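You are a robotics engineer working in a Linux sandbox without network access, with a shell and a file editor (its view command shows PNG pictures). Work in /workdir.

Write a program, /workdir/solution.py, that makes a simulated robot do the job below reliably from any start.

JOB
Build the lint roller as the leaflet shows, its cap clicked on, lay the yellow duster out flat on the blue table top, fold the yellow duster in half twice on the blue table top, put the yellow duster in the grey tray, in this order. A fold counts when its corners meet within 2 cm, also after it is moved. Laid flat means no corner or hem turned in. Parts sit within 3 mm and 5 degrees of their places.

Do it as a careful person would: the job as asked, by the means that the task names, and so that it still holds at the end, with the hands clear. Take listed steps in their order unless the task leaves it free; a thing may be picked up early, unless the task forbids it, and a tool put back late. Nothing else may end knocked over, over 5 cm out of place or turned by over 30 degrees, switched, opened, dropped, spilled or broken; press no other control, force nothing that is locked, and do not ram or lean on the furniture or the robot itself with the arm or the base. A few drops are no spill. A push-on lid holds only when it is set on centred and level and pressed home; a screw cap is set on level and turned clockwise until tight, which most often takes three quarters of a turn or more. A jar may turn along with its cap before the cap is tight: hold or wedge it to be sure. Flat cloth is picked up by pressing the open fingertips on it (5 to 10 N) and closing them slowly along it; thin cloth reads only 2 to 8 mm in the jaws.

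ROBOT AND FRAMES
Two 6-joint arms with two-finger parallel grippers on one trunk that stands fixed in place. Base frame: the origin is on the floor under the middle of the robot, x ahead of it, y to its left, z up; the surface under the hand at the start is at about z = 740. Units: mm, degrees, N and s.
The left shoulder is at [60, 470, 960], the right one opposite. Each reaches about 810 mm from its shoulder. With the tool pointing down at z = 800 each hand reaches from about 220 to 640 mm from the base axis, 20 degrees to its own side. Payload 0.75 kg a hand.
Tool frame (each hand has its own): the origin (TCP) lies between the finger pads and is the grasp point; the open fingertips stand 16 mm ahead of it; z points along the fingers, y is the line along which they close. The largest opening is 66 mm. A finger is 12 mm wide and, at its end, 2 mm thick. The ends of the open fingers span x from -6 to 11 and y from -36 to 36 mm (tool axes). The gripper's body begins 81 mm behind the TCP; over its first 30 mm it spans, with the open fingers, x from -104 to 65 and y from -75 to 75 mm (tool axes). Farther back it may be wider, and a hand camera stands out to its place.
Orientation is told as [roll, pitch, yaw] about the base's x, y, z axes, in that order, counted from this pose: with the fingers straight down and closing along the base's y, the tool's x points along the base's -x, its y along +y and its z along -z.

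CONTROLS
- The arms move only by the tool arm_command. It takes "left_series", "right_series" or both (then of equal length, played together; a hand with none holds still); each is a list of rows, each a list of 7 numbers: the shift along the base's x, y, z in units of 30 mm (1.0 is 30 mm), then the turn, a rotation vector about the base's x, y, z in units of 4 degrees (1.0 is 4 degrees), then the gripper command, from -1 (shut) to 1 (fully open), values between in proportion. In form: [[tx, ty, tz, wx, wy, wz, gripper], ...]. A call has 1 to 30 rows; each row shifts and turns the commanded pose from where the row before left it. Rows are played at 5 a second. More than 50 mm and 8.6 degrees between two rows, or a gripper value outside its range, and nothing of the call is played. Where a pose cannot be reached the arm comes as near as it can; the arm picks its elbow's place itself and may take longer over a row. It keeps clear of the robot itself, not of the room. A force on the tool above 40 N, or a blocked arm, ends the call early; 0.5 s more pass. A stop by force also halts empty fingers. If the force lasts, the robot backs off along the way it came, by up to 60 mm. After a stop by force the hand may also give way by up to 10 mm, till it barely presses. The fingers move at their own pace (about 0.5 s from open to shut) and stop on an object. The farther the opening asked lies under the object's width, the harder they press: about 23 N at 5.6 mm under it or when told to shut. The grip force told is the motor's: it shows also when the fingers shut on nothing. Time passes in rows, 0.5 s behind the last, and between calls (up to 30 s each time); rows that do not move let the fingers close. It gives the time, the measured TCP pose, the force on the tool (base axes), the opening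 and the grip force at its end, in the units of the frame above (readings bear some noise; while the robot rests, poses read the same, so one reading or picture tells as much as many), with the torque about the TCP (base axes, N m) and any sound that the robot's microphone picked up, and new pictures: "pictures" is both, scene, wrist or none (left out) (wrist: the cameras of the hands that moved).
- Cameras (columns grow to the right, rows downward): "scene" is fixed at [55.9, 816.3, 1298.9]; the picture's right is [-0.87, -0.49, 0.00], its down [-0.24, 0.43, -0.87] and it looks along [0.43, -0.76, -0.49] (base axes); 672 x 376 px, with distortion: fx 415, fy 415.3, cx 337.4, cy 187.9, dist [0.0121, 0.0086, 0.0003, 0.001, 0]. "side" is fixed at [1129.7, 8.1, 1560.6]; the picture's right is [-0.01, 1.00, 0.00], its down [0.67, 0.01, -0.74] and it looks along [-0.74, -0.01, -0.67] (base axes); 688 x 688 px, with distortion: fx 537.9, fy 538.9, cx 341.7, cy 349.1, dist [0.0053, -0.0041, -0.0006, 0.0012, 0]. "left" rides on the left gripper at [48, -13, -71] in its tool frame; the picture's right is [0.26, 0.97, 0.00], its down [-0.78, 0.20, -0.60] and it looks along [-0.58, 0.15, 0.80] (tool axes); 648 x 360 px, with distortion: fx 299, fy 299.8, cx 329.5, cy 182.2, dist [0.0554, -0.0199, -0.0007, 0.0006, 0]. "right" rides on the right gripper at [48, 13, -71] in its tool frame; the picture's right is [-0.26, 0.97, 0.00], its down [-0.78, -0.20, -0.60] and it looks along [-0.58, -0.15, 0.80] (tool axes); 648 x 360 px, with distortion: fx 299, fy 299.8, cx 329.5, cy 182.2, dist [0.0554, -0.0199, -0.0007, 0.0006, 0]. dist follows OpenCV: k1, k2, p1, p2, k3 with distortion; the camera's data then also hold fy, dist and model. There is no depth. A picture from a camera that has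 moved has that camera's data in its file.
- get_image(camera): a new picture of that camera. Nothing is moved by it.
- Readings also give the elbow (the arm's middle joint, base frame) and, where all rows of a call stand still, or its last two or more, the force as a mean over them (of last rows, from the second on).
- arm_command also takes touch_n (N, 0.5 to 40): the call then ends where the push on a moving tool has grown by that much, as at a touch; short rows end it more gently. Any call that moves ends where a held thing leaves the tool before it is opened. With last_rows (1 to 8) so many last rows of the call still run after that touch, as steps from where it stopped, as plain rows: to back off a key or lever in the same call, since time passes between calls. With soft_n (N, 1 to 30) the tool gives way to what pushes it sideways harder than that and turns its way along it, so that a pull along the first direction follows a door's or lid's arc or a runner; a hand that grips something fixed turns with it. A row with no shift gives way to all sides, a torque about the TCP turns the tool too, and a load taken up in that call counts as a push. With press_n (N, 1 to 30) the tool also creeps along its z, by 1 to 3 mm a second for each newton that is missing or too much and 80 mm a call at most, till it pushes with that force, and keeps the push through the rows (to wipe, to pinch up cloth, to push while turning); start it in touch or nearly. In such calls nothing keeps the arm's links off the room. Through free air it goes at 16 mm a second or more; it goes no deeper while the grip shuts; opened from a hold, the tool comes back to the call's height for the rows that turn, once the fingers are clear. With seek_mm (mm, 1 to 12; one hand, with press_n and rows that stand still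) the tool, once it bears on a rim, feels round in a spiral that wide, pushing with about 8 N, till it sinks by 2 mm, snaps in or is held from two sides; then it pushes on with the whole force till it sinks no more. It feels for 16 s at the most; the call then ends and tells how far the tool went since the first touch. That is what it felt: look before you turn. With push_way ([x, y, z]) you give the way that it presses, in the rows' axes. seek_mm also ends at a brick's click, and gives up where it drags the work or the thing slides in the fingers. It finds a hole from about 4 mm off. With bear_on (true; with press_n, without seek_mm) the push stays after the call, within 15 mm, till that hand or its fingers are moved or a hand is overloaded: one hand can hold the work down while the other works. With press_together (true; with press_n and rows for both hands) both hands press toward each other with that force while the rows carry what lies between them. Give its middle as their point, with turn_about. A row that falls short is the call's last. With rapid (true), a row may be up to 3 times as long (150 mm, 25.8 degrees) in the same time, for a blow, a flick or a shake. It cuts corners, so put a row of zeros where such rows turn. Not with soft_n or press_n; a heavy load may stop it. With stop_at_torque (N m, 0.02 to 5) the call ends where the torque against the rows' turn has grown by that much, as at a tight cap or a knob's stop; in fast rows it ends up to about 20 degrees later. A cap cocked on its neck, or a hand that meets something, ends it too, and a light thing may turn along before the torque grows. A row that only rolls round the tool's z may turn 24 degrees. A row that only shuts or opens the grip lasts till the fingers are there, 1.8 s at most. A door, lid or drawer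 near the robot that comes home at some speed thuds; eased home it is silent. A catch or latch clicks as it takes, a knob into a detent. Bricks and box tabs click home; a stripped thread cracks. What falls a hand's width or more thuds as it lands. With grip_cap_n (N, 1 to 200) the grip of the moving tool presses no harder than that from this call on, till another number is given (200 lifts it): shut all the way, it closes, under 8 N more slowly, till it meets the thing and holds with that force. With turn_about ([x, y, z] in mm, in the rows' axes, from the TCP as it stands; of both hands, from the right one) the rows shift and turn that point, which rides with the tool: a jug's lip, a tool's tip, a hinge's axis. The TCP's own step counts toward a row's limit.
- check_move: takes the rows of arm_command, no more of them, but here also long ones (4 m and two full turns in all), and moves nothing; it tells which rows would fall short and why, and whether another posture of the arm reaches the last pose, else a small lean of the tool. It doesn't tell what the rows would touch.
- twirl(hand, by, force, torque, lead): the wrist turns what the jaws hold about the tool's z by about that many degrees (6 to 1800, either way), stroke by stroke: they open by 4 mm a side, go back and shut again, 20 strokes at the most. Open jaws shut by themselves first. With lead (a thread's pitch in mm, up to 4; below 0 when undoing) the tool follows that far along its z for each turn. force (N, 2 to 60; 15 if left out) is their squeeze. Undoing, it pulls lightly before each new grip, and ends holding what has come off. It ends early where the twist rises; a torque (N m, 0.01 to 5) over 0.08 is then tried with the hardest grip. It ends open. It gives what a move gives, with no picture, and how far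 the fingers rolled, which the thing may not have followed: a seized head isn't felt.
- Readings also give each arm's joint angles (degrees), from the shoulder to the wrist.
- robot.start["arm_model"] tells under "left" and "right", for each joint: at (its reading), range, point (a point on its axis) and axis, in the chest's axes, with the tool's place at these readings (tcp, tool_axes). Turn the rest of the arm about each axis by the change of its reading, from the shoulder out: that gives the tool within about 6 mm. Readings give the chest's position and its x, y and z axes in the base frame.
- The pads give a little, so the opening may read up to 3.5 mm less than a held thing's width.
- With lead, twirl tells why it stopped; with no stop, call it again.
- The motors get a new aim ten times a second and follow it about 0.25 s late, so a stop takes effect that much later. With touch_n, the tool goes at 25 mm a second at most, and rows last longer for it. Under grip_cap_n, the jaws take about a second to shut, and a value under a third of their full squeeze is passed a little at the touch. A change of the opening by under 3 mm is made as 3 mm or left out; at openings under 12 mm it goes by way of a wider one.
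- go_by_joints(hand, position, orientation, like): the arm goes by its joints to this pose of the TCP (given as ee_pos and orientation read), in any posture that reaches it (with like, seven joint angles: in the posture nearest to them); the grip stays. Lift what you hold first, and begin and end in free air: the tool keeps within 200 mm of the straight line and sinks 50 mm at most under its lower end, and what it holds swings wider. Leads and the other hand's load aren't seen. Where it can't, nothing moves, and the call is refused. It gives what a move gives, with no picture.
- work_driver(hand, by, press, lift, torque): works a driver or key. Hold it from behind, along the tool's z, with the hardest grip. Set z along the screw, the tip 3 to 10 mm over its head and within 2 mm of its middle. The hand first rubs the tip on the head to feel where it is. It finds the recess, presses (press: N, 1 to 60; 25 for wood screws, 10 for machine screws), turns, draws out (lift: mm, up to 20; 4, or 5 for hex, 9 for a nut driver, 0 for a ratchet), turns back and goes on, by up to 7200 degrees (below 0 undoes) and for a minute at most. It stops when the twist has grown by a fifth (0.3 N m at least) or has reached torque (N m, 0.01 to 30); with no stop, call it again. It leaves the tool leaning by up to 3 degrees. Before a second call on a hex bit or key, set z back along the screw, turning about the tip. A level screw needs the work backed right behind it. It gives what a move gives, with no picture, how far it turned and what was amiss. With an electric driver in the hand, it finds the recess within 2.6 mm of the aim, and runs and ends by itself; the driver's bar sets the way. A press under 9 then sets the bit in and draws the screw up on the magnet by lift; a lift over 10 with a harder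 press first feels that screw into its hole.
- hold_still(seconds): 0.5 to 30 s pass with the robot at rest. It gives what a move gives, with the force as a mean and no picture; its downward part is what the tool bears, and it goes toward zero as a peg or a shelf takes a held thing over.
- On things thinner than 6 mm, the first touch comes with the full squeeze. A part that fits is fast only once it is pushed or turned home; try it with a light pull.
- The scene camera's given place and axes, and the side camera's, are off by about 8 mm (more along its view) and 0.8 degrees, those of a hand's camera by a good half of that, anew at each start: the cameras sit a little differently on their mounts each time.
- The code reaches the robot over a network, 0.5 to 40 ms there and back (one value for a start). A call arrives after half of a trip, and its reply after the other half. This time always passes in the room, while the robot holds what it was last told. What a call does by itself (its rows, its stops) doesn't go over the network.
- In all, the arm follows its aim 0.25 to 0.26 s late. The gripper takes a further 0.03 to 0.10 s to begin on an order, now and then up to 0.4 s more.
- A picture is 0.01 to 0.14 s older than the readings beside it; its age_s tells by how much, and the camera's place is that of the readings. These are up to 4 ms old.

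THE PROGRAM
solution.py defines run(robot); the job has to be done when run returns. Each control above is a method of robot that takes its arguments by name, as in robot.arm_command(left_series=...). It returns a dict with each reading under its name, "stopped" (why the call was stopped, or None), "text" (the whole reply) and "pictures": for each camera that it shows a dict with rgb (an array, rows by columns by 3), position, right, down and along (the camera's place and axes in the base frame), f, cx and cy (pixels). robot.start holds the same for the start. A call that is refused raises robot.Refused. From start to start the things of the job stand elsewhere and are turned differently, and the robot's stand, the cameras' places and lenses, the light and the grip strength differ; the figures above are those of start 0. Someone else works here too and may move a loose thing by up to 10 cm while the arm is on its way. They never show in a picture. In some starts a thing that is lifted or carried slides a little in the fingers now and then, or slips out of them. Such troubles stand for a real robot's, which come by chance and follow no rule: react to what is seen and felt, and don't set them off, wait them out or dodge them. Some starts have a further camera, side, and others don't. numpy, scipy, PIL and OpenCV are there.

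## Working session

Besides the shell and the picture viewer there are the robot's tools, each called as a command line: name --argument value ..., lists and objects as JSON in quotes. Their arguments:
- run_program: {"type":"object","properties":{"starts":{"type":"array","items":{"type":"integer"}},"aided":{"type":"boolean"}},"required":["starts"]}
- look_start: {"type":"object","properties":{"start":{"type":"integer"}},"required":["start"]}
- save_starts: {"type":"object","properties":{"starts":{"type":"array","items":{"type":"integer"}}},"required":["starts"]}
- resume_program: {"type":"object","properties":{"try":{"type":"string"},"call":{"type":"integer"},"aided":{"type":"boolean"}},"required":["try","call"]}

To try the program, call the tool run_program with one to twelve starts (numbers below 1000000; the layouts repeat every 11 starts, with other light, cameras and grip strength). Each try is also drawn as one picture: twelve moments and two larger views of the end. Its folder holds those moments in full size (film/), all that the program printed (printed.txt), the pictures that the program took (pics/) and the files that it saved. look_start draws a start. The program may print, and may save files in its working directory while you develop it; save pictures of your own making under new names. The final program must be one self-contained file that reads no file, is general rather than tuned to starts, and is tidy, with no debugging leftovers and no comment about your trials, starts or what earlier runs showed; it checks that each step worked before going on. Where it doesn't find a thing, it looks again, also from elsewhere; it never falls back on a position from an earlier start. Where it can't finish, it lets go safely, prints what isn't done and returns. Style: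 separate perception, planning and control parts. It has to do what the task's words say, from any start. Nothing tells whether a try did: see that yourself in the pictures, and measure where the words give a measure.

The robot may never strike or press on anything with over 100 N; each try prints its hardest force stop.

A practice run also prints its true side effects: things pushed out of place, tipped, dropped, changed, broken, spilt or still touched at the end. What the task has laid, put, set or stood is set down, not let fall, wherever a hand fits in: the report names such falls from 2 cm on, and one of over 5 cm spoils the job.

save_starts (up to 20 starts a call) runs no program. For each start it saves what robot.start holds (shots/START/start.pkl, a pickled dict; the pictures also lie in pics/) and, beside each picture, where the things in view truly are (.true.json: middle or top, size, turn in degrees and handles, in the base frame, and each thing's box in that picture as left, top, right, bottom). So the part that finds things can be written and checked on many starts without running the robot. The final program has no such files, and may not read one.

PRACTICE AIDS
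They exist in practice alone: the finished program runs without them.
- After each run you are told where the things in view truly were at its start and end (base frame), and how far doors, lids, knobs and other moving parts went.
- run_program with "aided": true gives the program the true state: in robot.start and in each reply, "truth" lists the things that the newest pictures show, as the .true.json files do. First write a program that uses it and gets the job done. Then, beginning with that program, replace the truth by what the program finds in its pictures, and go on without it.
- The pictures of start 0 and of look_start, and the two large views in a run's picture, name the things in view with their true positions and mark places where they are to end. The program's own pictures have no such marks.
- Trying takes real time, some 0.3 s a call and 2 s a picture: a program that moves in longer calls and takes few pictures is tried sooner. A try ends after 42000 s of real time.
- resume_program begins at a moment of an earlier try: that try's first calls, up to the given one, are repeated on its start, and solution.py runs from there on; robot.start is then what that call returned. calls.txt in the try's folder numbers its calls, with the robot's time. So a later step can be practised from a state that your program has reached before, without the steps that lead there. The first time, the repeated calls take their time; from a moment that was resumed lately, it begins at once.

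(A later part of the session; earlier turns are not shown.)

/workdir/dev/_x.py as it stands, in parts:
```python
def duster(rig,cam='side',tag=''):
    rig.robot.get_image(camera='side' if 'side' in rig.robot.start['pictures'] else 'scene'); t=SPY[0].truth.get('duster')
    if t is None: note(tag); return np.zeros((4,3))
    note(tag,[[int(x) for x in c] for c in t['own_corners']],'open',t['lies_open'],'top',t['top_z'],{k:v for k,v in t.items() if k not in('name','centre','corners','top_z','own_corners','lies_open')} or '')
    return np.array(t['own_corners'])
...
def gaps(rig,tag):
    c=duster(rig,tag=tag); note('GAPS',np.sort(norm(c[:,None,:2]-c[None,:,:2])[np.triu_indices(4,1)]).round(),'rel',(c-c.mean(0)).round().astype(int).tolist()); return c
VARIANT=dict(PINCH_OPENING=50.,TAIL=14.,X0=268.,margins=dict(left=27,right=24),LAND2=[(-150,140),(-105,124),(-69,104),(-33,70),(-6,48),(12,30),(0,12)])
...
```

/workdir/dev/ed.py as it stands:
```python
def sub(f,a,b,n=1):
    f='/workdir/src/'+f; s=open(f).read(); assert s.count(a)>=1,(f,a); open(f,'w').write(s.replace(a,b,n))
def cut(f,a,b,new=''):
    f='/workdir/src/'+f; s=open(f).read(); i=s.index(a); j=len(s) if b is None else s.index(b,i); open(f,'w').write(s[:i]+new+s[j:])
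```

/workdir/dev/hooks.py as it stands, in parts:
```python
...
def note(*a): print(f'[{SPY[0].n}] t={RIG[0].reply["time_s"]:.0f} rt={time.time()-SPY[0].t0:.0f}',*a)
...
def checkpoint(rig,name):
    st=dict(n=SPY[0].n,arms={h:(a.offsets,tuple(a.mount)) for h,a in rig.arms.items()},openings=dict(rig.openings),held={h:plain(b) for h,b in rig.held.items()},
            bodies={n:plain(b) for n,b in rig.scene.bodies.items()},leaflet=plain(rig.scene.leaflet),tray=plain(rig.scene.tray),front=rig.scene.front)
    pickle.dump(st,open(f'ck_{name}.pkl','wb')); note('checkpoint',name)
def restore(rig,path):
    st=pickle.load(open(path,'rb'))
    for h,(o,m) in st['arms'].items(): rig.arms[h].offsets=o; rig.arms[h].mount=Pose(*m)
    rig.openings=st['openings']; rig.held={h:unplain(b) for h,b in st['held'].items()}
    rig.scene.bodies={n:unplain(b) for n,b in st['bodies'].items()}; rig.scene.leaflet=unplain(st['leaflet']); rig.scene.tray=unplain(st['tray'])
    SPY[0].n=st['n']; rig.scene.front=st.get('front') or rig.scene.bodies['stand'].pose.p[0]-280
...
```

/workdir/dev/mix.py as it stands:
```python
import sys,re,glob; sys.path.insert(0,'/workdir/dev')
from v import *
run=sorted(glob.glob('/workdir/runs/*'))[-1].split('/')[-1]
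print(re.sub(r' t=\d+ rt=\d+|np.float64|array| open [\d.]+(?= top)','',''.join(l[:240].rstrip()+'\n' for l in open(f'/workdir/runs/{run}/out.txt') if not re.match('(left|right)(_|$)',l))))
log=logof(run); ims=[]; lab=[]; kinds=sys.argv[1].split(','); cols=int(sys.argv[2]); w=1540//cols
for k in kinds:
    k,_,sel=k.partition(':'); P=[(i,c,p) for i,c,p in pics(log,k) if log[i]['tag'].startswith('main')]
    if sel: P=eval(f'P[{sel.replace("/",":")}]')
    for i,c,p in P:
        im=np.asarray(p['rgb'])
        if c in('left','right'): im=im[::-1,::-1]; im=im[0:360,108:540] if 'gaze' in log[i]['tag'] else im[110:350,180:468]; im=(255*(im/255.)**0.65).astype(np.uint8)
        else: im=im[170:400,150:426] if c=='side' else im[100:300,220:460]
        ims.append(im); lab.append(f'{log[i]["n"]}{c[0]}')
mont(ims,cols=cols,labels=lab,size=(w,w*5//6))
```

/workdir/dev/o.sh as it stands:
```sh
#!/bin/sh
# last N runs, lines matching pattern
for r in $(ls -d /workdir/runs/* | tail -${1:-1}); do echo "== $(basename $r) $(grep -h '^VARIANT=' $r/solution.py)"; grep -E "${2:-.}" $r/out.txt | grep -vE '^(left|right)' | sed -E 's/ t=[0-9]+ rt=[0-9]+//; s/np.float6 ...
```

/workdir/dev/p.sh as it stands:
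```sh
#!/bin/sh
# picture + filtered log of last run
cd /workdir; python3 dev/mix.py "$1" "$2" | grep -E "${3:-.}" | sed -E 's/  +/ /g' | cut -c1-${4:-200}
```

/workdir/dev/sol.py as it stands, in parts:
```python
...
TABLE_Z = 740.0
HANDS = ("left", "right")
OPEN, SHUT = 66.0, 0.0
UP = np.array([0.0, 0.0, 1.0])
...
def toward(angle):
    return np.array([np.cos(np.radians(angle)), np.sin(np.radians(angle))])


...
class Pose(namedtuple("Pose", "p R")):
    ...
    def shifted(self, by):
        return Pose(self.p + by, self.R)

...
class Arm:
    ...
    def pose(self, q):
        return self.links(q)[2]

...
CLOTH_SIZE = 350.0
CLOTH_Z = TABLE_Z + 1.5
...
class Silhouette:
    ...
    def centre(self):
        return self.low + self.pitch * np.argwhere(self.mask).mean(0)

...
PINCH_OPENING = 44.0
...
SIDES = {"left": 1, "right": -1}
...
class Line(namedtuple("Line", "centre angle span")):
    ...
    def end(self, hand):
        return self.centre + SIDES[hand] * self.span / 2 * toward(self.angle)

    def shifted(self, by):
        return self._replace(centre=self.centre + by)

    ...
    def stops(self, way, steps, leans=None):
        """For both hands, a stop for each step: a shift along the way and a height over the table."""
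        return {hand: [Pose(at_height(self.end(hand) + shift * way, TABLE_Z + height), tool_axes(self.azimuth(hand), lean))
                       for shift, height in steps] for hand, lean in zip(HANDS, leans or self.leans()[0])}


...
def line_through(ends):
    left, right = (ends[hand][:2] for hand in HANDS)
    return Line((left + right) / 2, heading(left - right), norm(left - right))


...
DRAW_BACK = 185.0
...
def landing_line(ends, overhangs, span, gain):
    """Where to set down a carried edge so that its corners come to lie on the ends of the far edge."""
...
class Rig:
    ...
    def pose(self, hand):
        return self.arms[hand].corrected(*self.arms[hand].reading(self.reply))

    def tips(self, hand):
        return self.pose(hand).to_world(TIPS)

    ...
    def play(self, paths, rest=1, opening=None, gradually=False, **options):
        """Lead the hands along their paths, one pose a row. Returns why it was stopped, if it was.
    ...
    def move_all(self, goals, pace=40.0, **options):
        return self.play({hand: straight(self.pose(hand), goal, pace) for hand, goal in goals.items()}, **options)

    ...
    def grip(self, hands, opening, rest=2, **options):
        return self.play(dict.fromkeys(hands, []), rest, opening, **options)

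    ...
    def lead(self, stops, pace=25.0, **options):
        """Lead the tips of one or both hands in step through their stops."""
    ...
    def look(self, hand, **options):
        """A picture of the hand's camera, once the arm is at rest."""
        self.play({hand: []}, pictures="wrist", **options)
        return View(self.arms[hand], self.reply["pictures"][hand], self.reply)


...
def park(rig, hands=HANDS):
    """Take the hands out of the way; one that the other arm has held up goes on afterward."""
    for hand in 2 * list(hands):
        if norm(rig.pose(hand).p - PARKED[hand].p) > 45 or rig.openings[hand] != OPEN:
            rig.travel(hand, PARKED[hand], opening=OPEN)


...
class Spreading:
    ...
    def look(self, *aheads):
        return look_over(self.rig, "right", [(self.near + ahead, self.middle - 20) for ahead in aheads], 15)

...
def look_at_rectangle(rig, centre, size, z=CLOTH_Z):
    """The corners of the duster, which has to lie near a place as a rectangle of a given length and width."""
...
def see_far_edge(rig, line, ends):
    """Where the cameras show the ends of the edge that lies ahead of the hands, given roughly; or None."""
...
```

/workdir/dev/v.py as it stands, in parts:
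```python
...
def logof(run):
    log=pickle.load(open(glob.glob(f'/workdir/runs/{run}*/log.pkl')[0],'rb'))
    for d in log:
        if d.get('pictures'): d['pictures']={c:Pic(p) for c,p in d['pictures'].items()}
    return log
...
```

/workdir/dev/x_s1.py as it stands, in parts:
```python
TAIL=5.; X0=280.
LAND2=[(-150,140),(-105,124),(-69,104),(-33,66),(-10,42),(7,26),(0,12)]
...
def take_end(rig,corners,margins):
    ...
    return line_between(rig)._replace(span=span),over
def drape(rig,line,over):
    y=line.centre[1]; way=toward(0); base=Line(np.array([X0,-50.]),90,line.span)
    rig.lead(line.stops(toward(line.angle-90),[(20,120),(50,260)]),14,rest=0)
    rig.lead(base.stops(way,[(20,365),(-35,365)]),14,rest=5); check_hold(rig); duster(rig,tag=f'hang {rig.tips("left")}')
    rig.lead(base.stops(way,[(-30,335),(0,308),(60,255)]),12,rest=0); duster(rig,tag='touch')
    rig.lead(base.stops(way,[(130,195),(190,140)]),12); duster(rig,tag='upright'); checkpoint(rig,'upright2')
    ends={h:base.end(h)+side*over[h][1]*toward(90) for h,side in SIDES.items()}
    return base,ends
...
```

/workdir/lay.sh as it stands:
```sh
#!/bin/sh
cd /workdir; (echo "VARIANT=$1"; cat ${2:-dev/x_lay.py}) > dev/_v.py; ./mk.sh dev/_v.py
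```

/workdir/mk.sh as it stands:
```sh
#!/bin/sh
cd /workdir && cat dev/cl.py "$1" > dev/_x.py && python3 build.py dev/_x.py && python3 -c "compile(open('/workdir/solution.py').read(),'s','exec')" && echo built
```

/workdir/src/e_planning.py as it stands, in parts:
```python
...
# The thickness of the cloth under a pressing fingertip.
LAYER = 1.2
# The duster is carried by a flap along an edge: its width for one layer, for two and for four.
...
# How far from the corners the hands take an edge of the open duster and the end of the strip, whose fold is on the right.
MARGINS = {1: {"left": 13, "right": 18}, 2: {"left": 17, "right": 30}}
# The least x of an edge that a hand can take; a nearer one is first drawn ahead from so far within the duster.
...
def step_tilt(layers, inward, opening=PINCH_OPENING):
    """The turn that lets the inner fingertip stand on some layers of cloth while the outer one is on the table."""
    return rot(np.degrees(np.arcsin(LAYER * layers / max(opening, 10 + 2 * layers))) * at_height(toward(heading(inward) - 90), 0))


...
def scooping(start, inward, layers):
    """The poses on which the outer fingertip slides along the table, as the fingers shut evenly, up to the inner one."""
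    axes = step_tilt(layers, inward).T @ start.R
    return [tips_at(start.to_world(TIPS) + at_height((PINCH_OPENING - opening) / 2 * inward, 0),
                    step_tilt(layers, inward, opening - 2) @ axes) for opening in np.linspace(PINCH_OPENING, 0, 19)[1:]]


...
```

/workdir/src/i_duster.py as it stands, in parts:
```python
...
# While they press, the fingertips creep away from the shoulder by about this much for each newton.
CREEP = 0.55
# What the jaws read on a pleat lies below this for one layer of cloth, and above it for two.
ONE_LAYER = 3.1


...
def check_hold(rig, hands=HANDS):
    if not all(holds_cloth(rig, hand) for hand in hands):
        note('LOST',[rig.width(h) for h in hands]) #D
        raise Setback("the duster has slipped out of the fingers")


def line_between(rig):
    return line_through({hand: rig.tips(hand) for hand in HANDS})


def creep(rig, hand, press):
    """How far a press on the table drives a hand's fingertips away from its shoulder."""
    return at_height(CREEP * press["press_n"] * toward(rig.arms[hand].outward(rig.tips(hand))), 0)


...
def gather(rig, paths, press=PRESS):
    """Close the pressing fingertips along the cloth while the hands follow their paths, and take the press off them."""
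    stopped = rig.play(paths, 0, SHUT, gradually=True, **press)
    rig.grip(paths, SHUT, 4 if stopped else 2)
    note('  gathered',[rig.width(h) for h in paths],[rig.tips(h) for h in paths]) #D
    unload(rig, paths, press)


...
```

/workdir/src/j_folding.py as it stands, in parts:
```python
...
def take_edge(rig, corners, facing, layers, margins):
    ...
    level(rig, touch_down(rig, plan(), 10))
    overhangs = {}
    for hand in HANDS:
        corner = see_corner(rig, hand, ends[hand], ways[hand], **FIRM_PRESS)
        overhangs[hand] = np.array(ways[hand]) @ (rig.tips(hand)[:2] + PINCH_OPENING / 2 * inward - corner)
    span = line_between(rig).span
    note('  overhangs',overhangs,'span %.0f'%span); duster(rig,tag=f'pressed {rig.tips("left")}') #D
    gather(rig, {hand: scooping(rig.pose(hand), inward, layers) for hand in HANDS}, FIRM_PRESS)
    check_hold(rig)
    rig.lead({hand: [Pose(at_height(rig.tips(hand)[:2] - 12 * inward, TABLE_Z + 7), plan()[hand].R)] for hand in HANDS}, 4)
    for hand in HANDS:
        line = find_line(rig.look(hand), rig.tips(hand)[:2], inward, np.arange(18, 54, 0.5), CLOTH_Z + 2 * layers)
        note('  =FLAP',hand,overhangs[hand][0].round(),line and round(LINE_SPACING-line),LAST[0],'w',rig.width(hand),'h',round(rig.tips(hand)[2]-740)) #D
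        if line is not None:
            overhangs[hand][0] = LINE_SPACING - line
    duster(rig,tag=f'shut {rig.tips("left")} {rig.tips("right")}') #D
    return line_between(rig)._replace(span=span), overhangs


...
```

resume_program --try "082_start58" --call 814 --aided true

```text
start 58: the program ran to its end; ended at 1356 s after 92 calls; force stops 0; side effects: none; picture: runs/090_start58/film.png
truly, at the start (base frame, mm): roller drum middle [322.0, 168.0, 784.0], turned -48.0 degrees; bearing ring middle [306.0, 338.0, 746.0], turned -147.0 degrees; fresh lint roll middle [402.0, 222.0, 790.0], turned 15.0 degrees; roller cover middle [610.0, 371.0, 802.0], turned -35.0 degrees; roller end cap middle [212.0, 192.0, 749.0], turned 137.0 degrees; yellow duster middle [517.0, -117.0, 762.0], its own corners [[605.0, -31.0, 768.0], [506.0, -91.0, 741.0], [398.0, -151.0, 741.0], [585.0, -128.0, 768.0]], 20% lying open; blue table top top [560.0, -45.0, 740.0], turned -90.0 degrees; tray top [390.0, -390.0, 744.0], turned -90.0 degrees; lint roller handle middle [490.0, 225.0, 849.0], turned -90.0 degrees
truly, at the end (base frame, mm): roller cover middle [488.0, 224.0, 903.0], turned 15.0 degrees; yellow duster middle [338.0, -52.0, 749.0], its own corners [[289.0, 37.0, 741.0], [244.0, -2.0, 741.0], [330.0, 45.0, 742.0], [283.0, 34.0, 752.0]], 23% lying open; blue table top top [560.0, -45.0, 740.0], turned -90.0 degrees; tray top [390.0, -390.0, 744.0], turned -90.0 degrees; grey tray middle [390.0, -390.0, 755.0], turned -90.0 degrees; lint roller handle middle [489.0, 225.0, 849.0], turned -90.0 degrees
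```

```bash
cd /workdir; dev/p.sh left:1/,side:3/ 6 'overh|gath|SET|shut|upright|level|see|stop|land|=|GAPS|hang|touch|Error|SHORT' 170
```

```text
[819] GAPS [ 0. 9. 348. 348. 352. 352.]
[847] level left -1.4:48:7 -1.0:28:7 -0.6:37:5 -0.1:20:3 0.3:-8:2
[847] level right 0.8:-57:6 0.4:-37:6 -0.3:-23:5 -0.7:7:4 -0.5:-9:2
[849] overhangs {'left': ([13.6, 24.7]), 'right': ([12.2, 21.8])} span 129
[852] gathered [9.6, 10.6] [([317.9, 12.4, 744.5]), ([ 300.2, -116.5, 743.6])]
[860] shut [9.2, 9.6] [314.5 14.6 752.9] [ 297.4 -118.3 761.5] [[302, 38, 744], [613, 6, 742], [612, 7, 744], [301, 32, 753]] top 774.0
[863] hang [ 232.8 12.7 1102.3] [[223, 34, 1084], [241, -9, 788], [260, 25, 804], [220, 27, 1095]] top 1120.0
[865] touch [[315, 40, 981], [263, 17, 741], [302, 49, 742], [313, 34, 993]] top 1013.0
[867] upright [[447, 36, 859], [271, 16, 741], [314, 49, 742], [445, 30, 871]] top 891.0
[867] checkpoint upright2
[869] see left [281.5 45.5]
[869] see right [ 255. -131.6]
[871] landing [441.5 -2.4 869.8] [ 421.3 -131.5 876.2] [[435, 21, 850], [271, 15, 741], [328, 45, 743], [430, 15, 863]] top 888.0
[873] see left [293.5 44. ]
[873] see right [ 256. -128.1]
[875] landing [407. -5.8 866.9] [ 379.5 -132. 866.4] [[402, 20, 849], [271, 15, 741], [329, 45, 743], [397, 13, 860]] top 881.0
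[877] see left [294.5 43.5]
[877] see right [ 257.5 -126.6]
[879] landing [373.3 1.3 845.8] [ 345. -124.2 846.2] [[368, 27, 827], [271, 15, 741], [329, 45, 743], [362, 20, 839]] top 860.0
[881] see left [295. 43.]
[881] see right [ 259. -127.1]
[883] landing [338.5 10.1 811. ] [ 310.7 -117.3 813.7] [[334, 35, 791], [271, 15, 741], [328, 45, 743], [327, 29, 805]] top 826.0
[885] see left None
[885] see right None
[887] landing [311.4 15.2 789.2] [ 284.6 -111.6 789.4] [[306, 40, 769], [271, 15, 741], [329, 45, 743], [300, 34, 783]] top 803.0
[889] landing [293.5 18.2 771.6] [ 266.3 -107.3 769.8] [[290, 42, 750], [271, 15, 741], [327, 46, 743], [281, 36, 766]] top 786.0
[891] landing [306.7 12.7 757.8] [ 278. -108.3 752.5] [[296, 37, 741], [245, 2, 741], [332, 43, 742], [294, 32, 755]] top 775.0
[895] landed [305.4 15.3 751.4] [ 279.5 -108.9 752.4] [[293, 38, 741], [244, 1, 741], [332, 43, 741], [294, 36, 754]] top 773.0
[895] GAPS [ 2. 39. 39. 61. 61. 98.] rel [[2, 8, -3], [-47, -28, -3], [41, 14, -3], [3, 6, 10]]
[895] checkpoint landed
[904] =FOLD2 [[289, 37, 741], [244, -2, 741], [330, 45, 742], [283, 34, 752]] top 774.0
[904] GAPS [ 7. 42. 48. 53. 60. 98.] rel [[2, 8, -3], [-42, -30, -3], [44, 16, -2], [-4, 6, 8]]
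```

View /workdir/view/m.png

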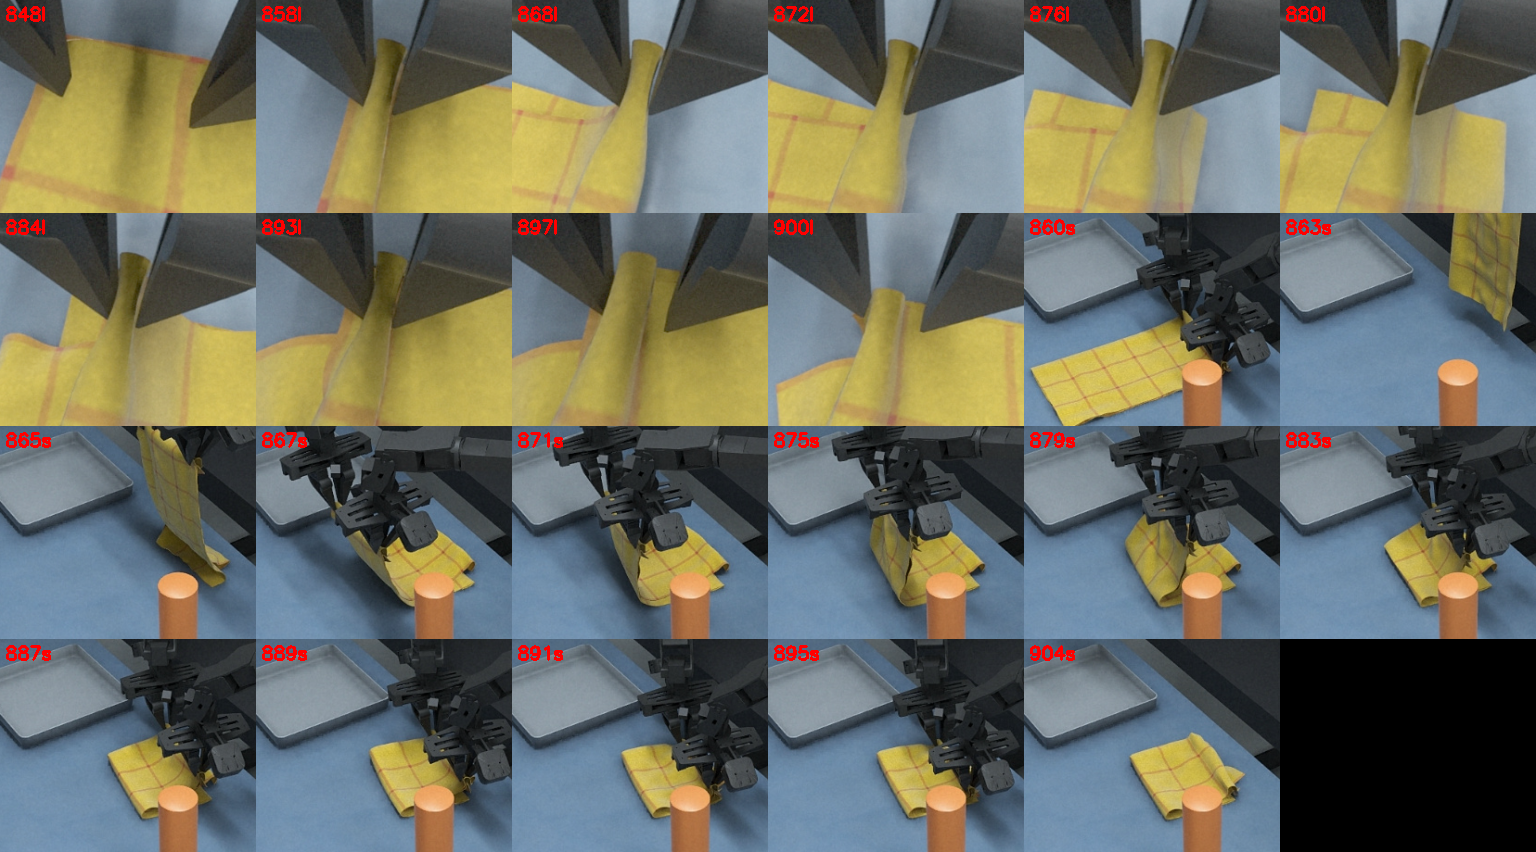

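```bash
cd /workdir; python3 - <<'E'
import sys; sys.path.insert(0,'dev')
from ed import *
sub('e_planning.py','LAYER = 1.2','LAYER = 0.95')
sub('e_planning.py','step_tilt(layers, inward, opening - 2)','step_tilt(layers, inward, opening)')
sub('e_planning.py','2: {"left": 17, "right": 30}}','2: {"left": 28, "right": 30}}')
E
./lay.sh "dict(steps='2',ck='082_start58/ck_turned',centre=(400,-55))" dev/x_n1.py
```

```text
built
```

resume_program --try "082_start58" --call 814 --aided true

```text
start 58: the program ran to its end; ended at 1334 s after 80 calls; force stops 0; side effects: none; picture: runs/091_start58/film.png
truly, at the start (base frame, mm): roller drum middle [322.0, 168.0, 784.0], turned -48.0 degrees; bearing ring middle [306.0, 338.0, 746.0], turned -147.0 degrees; fresh lint roll middle [402.0, 222.0, 790.0], turned 15.0 degrees; roller cover middle [610.0, 371.0, 802.0], turned -35.0 degrees; roller end cap middle [212.0, 192.0, 749.0], turned 137.0 degrees; yellow duster middle [517.0, -117.0, 762.0], its own corners [[605.0, -31.0, 768.0], [506.0, -91.0, 741.0], [398.0, -151.0, 741.0], [585.0, -128.0, 768.0]], 20% lying open; blue table top top [560.0, -45.0, 740.0], turned -90.0 degrees; tray top [390.0, -390.0, 744.0], turned -90.0 degrees; lint roller handle middle [490.0, 225.0, 849.0], turned -90.0 degrees
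truly, at the end (base frame, mm): roller cover middle [488.0, 224.0, 903.0], turned 15.0 degrees; yellow duster middle [441.0, -64.0, 745.0], its own corners [[534.0, -4.0, 749.0], [527.0, 16.0, 741.0], [527.0, 16.0, 743.0], [541.0, -13.0, 741.0]], 26% lying open; blue table top top [560.0, -45.0, 740.0], turned -90.0 degrees; tray top [390.0, -390.0, 744.0], turned -90.0 degrees; grey tray middle [390.0, -390.0, 755.0], turned -90.0 degrees; lint roller handle middle [489.0, 225.0, 849.0], turned -90.0 degrees
```

```bash
cd /workdir; dev/p.sh left:1/,side:-1/ 6 'overh|gath|SET|FLAP|shut|upright|level|stop|landed|=|GAPS|Error' 170
```

```text
[819] GAPS [ 0. 9. 348. 348. 352. 352.]
[843] level left -3.1:56:2 -2.7:-6:2
[843] level right 2.9:-60:1 2.0:10:1
[845] overhangs {'left': ([27.2, 24.8]), 'right': ([29.5, 26.5])} span 120
[848] gathered [2.6, 3.3] [([311.8, -0.3, 743.7]), ([ 296.3, -100.6, 742.9])]
[854] =FLAP left 27.0 24 0.077 w 2.6 h 6
[855] =FLAP right 30.0 25 0.117 w 3.0 h 10
[856] shut [302. 2.4 745.9] [286.3 -96.4 750.4] [[307, 25, 759], [632, 5, 742], [631, 6, 744], [304, 5, 750]] top 767.0
[857] checkpoint upright2
[857] Line(centre=([294.1, -47. ]), angle=(80.96484764281504), span=(119.89116977789033)) {'left': ([24.3, 24.8]), 'right': ([24.8, 26.5])}
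[858] upright [[285, 34, 875], [477, 35, 742], [477, 35, 743], [281, 14, 866]] top 877.0
[878] landed [445.9 3.2 753. ] [ 435.4 -111.8 751.8] [446.5 6.6] [ 434.3 -112.7] [[451, 26, 766], [483, 34, 743], [483, 34, 744], [448, 6, 757]] top 768.0
[879] =AT left line 42.0 0.1 short 17
[880] =AT right line 46.0 0.096 short 15
[892] =FOLD2 [[534, -4, 749], [527, 16, 741], [527, 16, 743], [541, -13, 741]] top 763.0
[892] GAPS [ 0. 11. 21. 21. 32. 32.] rel [[2, -8, 6], [-5, 12, -2], [-5, 12, 0], [9, -17, -2]]
```

View /workdir/view/m.png

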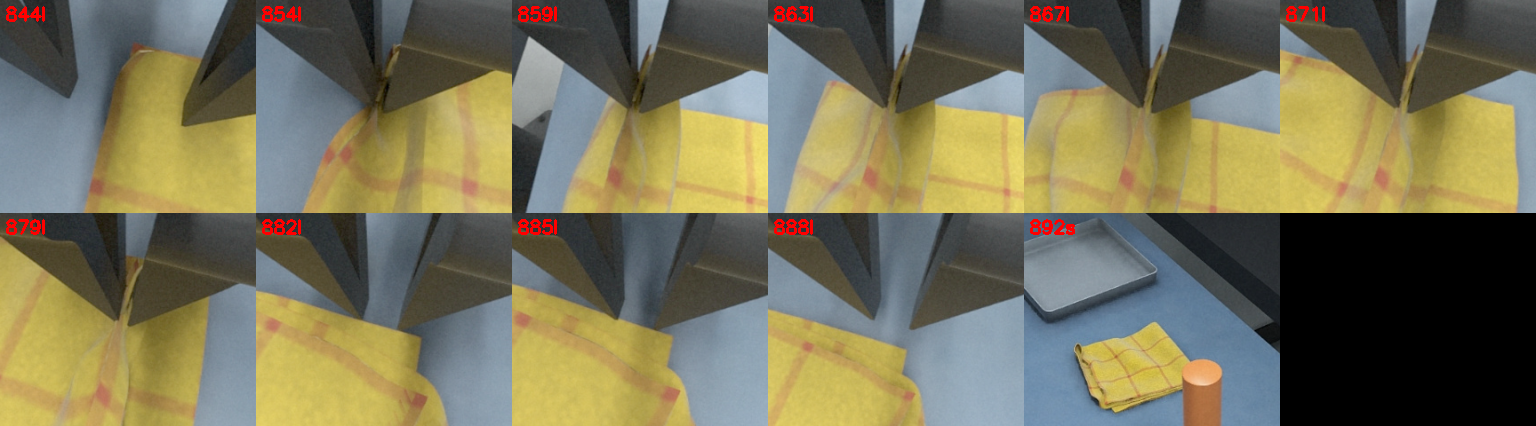

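```bash
cd /workdir; dev/o.sh 1 'landing|landed|swept|far corner|SHORT|stop|sweep' 200; python3 - <<'E'
import sys; sys.path.insert(0,'dev')
from v import *
log=logof('091_start58')
print(log[-14].keys())
for e in log:
    if 877<=e['n']<=890:
        r=e.get('reply') or e.get('r') or e
        print(e['n'],e['tag'],[ (np.round(r.get(h+'_ee_pos',[0])).tolist(),r.get(h+'_grip_width'),np.round(r.get(h+'_force',[0])).tolist()) for h in ('left','right')])
E
```

```text
== 091_start58 VARIANT=dict(steps='2',ck='082_start58/ck_turned',centre=(400,-55))
landing [337.4   2.  863.6] [ 320.4 -110.   863.5] [[344, 24, 877], [477, 35, 742], [477, 35, 743], [340, 5, 868]] open 0.29 top 878.0 
  far corner [475.8   9.9] [480.7  27.9] [ 453.8 -141.1] None
landing [376.   16.3 844.3] [358.5 -96.5 843.7] [[382, 39, 857], [477, 35, 742], [477, 35, 743], [378, 19, 848]] open 0.26 top 859.0 
  far corner [480.7  27.9] [477.2  28.4] [ 450.4 -140.6] -22.0
landing [413.3   6.2 802.7] [ 400.3 -107.1  803.1] [[419, 29, 816], [477, 35, 742], [477, 35, 743], [416, 9, 807]] open 0.25 top 817.0 
landing [428.4   5.5 777.1] [ 416.2 -108.5  777.3] [[434, 29, 790], [477, 35, 742], [477, 35, 743], [431, 9, 781]] open 0.25 top 792.0 
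landing [444.1   3.3 753.7] [ 433.6 -110.9  752.3] [[450, 26, 767], [481, 34, 743], [481, 34, 745], [447, 6, 758]] open 0.25 top 768.0 
landed [445.9   3.2 753. ] [ 435.4 -111.8  751.8] [446.5   6.6] [ 434.3 -112.7] [[451, 26, 766], [483, 34, 743], [483, 34, 744], [448, 6, 757]] open 0.25 top 768.0 
  swept [([510.5,  15.3, 743.7]), ([ 493.6, -133.8,  745.9])]
  swept [([512.7,  19.4, 793.4]), ([ 493.2, -135.5,  798.7])]
dict_keys(['stopped', 'time_s', 'left_ee_pos', 'left_orientation', 'left_force', 'left_mean force', 'left_ft_torque', 'left_grip_width', 'left_finger_force', 'left_joint angles', 'left_elbow', 'right_ee_pos', 'right_orientation', 'right_force', 'right_mean force', 'right_ft_torque', 'right_grip_width', 'right_finger_force', 'right_joint angles', 'right_elbow', "left joints allow a turn about the tool's z of", 'chest position', 'chest axes', 'truth', 'pictures', 'call', 'n', 'kw', 'tag', 'arms'])
877 main/fold/lay_on/lead/play [([449.0, 14.0, 766.0], 3.0, [-10.0, 3.0, 5.0]), ([437.0, -108.0, 768.0], 2.6, [-6.0, 1.0, 2.0])]
878 main/fold/lay_on/duster [([0], None, [0]), ([0], None, [0])]
879 main/fold/lay_on/look/play [([449.0, 14.0, 766.0], 3.0, [-8.0, 0.0, 5.0]), ([437.0, -108.0, 768.0], 2.6, [-6.0, 1.0, 2.0])]
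880 main/fold/lay_on/look/play [([449.0, 14.0, 766.0], 3.0, [-7.0, -0.0, 4.0]), ([437.0, -108.0, 768.0], 2.6, [-6.0, 1.0, 2.0])]
881 main/fold/lay_on/sweep_off/move_all/play [([472.0, 36.0, 758.0], 13.9, [-12.0, 9.0, 3.0]), ([450.0, -123.0, 763.0], 14.5, [-8.0, -6.0, 2.0])]
882 main/fold/lay_on/sweep_off/look/play [([472.0, 36.0, 758.0], 13.9, [-10.0, 10.0, 2.0]), ([451.0, -123.0, 764.0], 14.5, [-7.0, -5.0, 2.0])]
883 main/fold/lay_on/sweep_off/look/play [([472.0, 36.0, 758.0], 13.9, [-10.0, 9.0, 3.0]), ([451.0, -123.0, 764.0], 14.5, [-7.0, -4.0, 3.0])]
884 main/fold/lay_on/sweep_off/lead/play [([509.0, 28.0, 756.0], 14.2, [-5.0, 3.0, 6.0]), ([495.0, -129.0, 762.0], 14.5, [-8.0, -5.0, 3.0])]
885 main/fold/lay_on/sweep_off/look/play [([511.0, 27.0, 756.0], 14.2, [-0.0, -1.0, 7.0]), ([495.0, -129.0, 762.0], 14.5, [-9.0, -5.0, 2.0])]
886 main/fold/lay_on/sweep_off/look/play [([511.0, 27.0, 756.0], 14.2, [-1.0, -1.0, 6.0]), ([495.0, -129.0, 762.0], 14.5, [-8.0, -5.0, 2.0])]
887 main/fold/lay_on/sweep_off/lead/play [([514.0, 31.0, 805.0], 13.9, [13.0, -11.0, -3.0]), ([495.0, -131.0, 814.0], 14.5, [1.0, 0.0, -4.0])]
888 main/fold/lay_on/sweep_off/look/play [([513.0, 31.0, 805.0], 13.9, [11.0, -11.0, -3.0]), ([495.0, -131.0, 814.0], 14.5, [2.0, 1.0, -4.0])]
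889 main/fold/lay_on/sweep_off/look/play [([513.0, 31.0, 805.0], 13.9, [11.0, -10.0, -4.0]), ([495.0, -131.0, 815.0], 14.5, [2.0, 1.0, -4.0])]
890 main/fold/lay_on/park/travel/play [([309.0, 470.0, 1101.0], 65.7, [6.0, -1.0, 4.0]), ([496.0, -130.0, 817.0], 14.5, [3.0, 2.0, -4.0])]
```

```bash
cd /workdir; python3 - <<'E'
import sys; sys.path.insert(0,'dev')
from ed import *
sub('j_folding.py','''    check_hold(rig)
    checkpoint(rig,f'upright{layers}')''','''    check_hold(rig)
    line = line._replace(span=min(line.span, line_between(rig).span - 2))
    checkpoint(rig,f'upright{layers}')''')
sub('i_duster.py','''    stopped = rig.play(paths, 0, SHUT, gradually=True, **press)
''','''    paths = {hand: [pose.shifted(-min(k / 6, 1) * SLIDING_CREEP * creep(rig, hand, press)) for k, pose in enumerate(path, 1)]
             for hand, path in paths.items()}
    stopped = rig.play(paths, 0, SHUT, gradually=True, **press)
''')
sub('i_duster.py','''CREEP = 0.55
''','''CREEP = 0.55
# Once they slide, they creep by this share of that again.
SLIDING_CREEP = 0.7
''')
E
./lay.sh "dict(steps='2',ck='082_start58/ck_turned',centre=(400,-55))" dev/x_n1.py
```

```text
built
```

resume_program --try "082_start58" --call 814 --aided true

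```text
start 58: the program ran to its end; ended at 1345 s after 90 calls; force stops 0; side effects: none; picture: runs/092_start58/film.png
truly, at the start (base frame, mm): roller drum middle [322.0, 168.0, 784.0], turned -48.0 degrees; bearing ring middle [306.0, 338.0, 746.0], turned -147.0 degrees; fresh lint roll middle [402.0, 222.0, 790.0], turned 15.0 degrees; roller cover middle [610.0, 371.0, 802.0], turned -35.0 degrees; roller end cap middle [212.0, 192.0, 749.0], turned 137.0 degrees; yellow duster middle [517.0, -117.0, 762.0], its own corners [[605.0, -31.0, 768.0], [506.0, -91.0, 741.0], [398.0, -151.0, 741.0], [585.0, -128.0, 768.0]], 20% lying open; blue table top top [560.0, -45.0, 740.0], turned -90.0 degrees; tray top [390.0, -390.0, 744.0], turned -90.0 degrees; lint roller handle middle [490.0, 225.0, 849.0], turned -90.0 degrees
truly, at the end (base frame, mm): roller cover middle [488.0, 224.0, 903.0], turned 15.0 degrees; yellow duster middle [457.0, -39.0, 745.0], its own corners [[540.0, 29.0, 754.0], [544.0, 34.0, 742.0], [537.0, 40.0, 743.0], [571.0, 13.0, 741.0]], 27% lying open; blue table top top [560.0, -45.0, 740.0], turned -90.0 degrees; tray top [390.0, -390.0, 744.0], turned -90.0 degrees; grey tray middle [390.0, -390.0, 755.0], turned -90.0 degrees; lint roller handle middle [489.0, 225.0, 849.0], turned -90.0 degrees
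```

```bash
cd /workdir; dev/p.sh left:1/,side:-1/ 6 'overh|gath|SET|FLAP|shut|upright|pressed|stop|landed|=|GAPS|Error|swept' 170
```

```text
[819] GAPS [ 0. 9. 348. 348. 352. 352.]
[855] overhangs {'left': ([27.6, 25.7]), 'right': ([32. , 27.6])} span 119
[856] pressed [291.9 12.6 744.2] [[294, 45, 743], [638, 5, 741], [638, 6, 743], [297, 36, 752]] top 752.0
[858] gathered [6.3, 8.6] [([289.2, 16.5, 744.1]), ([ 284.4, -104.8, 742.5])]
[864] =FLAP left 28.0 25 0.089 w 2.6 h 7
[865] =FLAP right 32.0 29 0.137 w 8.2 h 10
[866] shut [279. 19. 746.8] [ 274.2 -104.4 750.2] [[270, 39, 741], [617, 10, 744], [608, 16, 742], [280, 20, 753]] top 765.0
[867] checkpoint upright2
[867] Line(centre=([276.6, -42.7]), angle=(87.75465718951605), span=(118.92913128289325)) {'left': ([24.8, 25.7]), 'right': ([28.8, 27.6])}
[868] upright [[273, 45, 849], [484, 40, 744], [474, 46, 742], [280, 20, 863]] top 876.0
[888] landed [452.2 13.8 751. ] [ 444.7 -103.2 750.6] [451.7 14.6] [ 443.6 -104. ] [[444, 36, 755], [494, 39, 745], [487, 45, 744], [455, 14, 757]] top 768.0
[889] =AT left line 50.0 0.073 short 29
[890] =AT right line 31.5 0.103 short 8
[896] swept [([507.4, 11.7, 749.3]), ([ 497. , -103.5, 749.7])]
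[899] swept [([506.5, 14. , 799. ]), ([ 496.2, -104.5, 800.9])]
[902] =FOLD2 [[540, 29, 754], [544, 34, 742], [537, 40, 743], [571, 13, 741]] top 762.0
[902] GAPS [ 6. 9. 11. 34. 35. 43.] rel [[-8, 0, 9], [-4, 5, -3], [-11, 11, -2], [23, -16, -4]]
```

View /workdir/view/m.png

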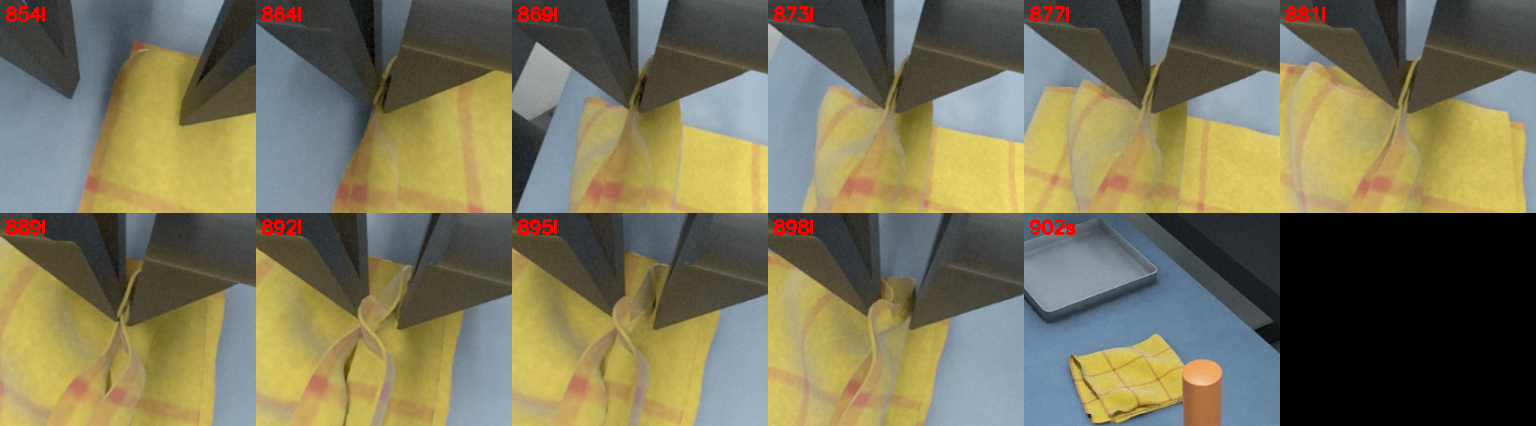

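```bash
cd /workdir; python3 - <<'E'
s=open('dev/x_s1.py').read()
head=s[:s.index('def drape(')]
open('dev/x_s2.py','w').write(head+'''def carry(rig,line,over):
    way=toward(line.angle-90); back=(DRAW_BACK-line.centre[0])/way[0]
    rig.lead(line.stops(way,[(0,45),(-15,110),(back,110),(back+90,122)]),12); check_hold(rig)
    line=line._replace(span=min(line.span,line_between(rig).span-2)); checkpoint(rig,'upright2'); note(line,over); duster(rig,tag='upright')
    ends={h:line.end(h)+(back+312-PINCH_OPENING-TAIL)*way+side*over[h][1]*toward(line.angle) for h,side in SIDES.items()}
    ov={h:np.array([-over[h][0]*KT,over[h][1]]) for h in HANDS}; seen=None
    for step in LAND2:
        if rig.tips("left")[2] > TABLE_Z + 50:
            seen = see_far_edge(rig, line, ends) or seen; ends=seen or ends
        goal = landing_line(ends, ov, line.span, GAIN)
        rig.lead(goal.stops(toward(goal.angle - 90), [step]), 8, rest=0); duster(rig,tag=f'landing {rig.tips("left")} {rig.tips("right")}')
    rig.lead(goal.stops(toward(goal.angle - 90),LAND2[-1:]),8); [rig.look(h) for h in HANDS]; gaps(rig,f'landed {rig.tips("left")} {rig.tips("right")}'); checkpoint(rig,'landed')
    rig.grip(HANDS,OPENTO,6,gradually=True); [rig.look(h) for h in HANDS]; gaps(rig,'opened')
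    rig.move_all({h:rig.pose(h).shifted(60*UP) for h in HANDS},6); [rig.look(h) for h in HANDS]; park(rig); gaps(rig,'=FOLD2'); checkpoint(rig,'fold2')
    look_at_rectangle(rig,line_through(ends).centre-[70,0],(175,175),CLOTH_Z+6)
def main(rig,spy):
    V=dict(ck='082_start58/ck_turned',centre=(400,-55),GAIN=0,KT=1,OPENTO=34,LAND2=[(-105,124),(-69,104),(-33,64),(-15,38),(0,15)],margins=dict(left=26,right=24)); V.update(VARIANT); globals().update({k:v for k,v in V.items() if k.isupper()})
    restore(rig,f'/workdir/runs/{V["ck"]}.pkl'); centre=np.array(V['centre'])
    try:
        corners = look_at_rectangle(rig, centre, (CLOTH_SIZE, CLOTH_SIZE / 2))
        line,over=take_end(rig,corners,V['margins'])
        carry(rig,line,over)
    except Setback as e: note('SETBACK',e)
''')
E
./lay.sh "dict(PINCH_OPENING=42.,TAIL=11.)" dev/x_s2.py
```

```text
built
```

resume_program --try "082_start58" --call 814 --aided true

```text
start 58: the program ran to its end; ended at 1280 s after 36 calls; force stops 0; side effects: lr duster is still touched; picture: runs/093_start58/film.png
truly, at the start (base frame, mm): roller drum middle [322.0, 168.0, 784.0], turned -48.0 degrees; bearing ring middle [306.0, 338.0, 746.0], turned -147.0 degrees; fresh lint roll middle [402.0, 222.0, 790.0], turned 15.0 degrees; roller cover middle [610.0, 371.0, 802.0], turned -35.0 degrees; roller end cap middle [212.0, 192.0, 749.0], turned 137.0 degrees; yellow duster middle [517.0, -117.0, 762.0], its own corners [[605.0, -31.0, 768.0], [506.0, -91.0, 741.0], [398.0, -151.0, 741.0], [585.0, -128.0, 768.0]], 20% lying open; blue table top top [560.0, -45.0, 740.0], turned -90.0 degrees; tray top [390.0, -390.0, 744.0], turned -90.0 degrees; lint roller handle middle [490.0, 225.0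, 849.0], turned -90.0 degrees
truly, at the end (base frame, mm): roller cover middle [488.0, 224.0, 903.0], turned 15.0 degrees; yellow duster middle [458.0, -58.0, 742.0], its own corners [[292.0, 40.0, 742.0], [638.0, 10.0, 741.0], [638.0, 11.0, 743.0], [294.0, 30.0, 753.0]], 50% lying open; blue table top top [560.0, -45.0, 740.0], turned -90.0 degrees; tray top [390.0, -390.0, 744.0], turned -90.0 degrees; lint roller handle middle [489.0, 225.0, 849.0], turned -90.0 degrees; grey tray middle [390.0, -390.0, 755.0], turned -90.0 degrees
```

```bash
cd /workdir; dev/p.sh left:1/,side:-2/,right:-1/ 6 'overh|gath|SET|FLAP|shut|upright |pressed|stop|land|=|GAPS|Error|swept|opened' 170
```

```text
[819] GAPS [ 0. 9. 348. 348. 352. 352.]
[848] SETBACK a corner of the duster doesn't show
```

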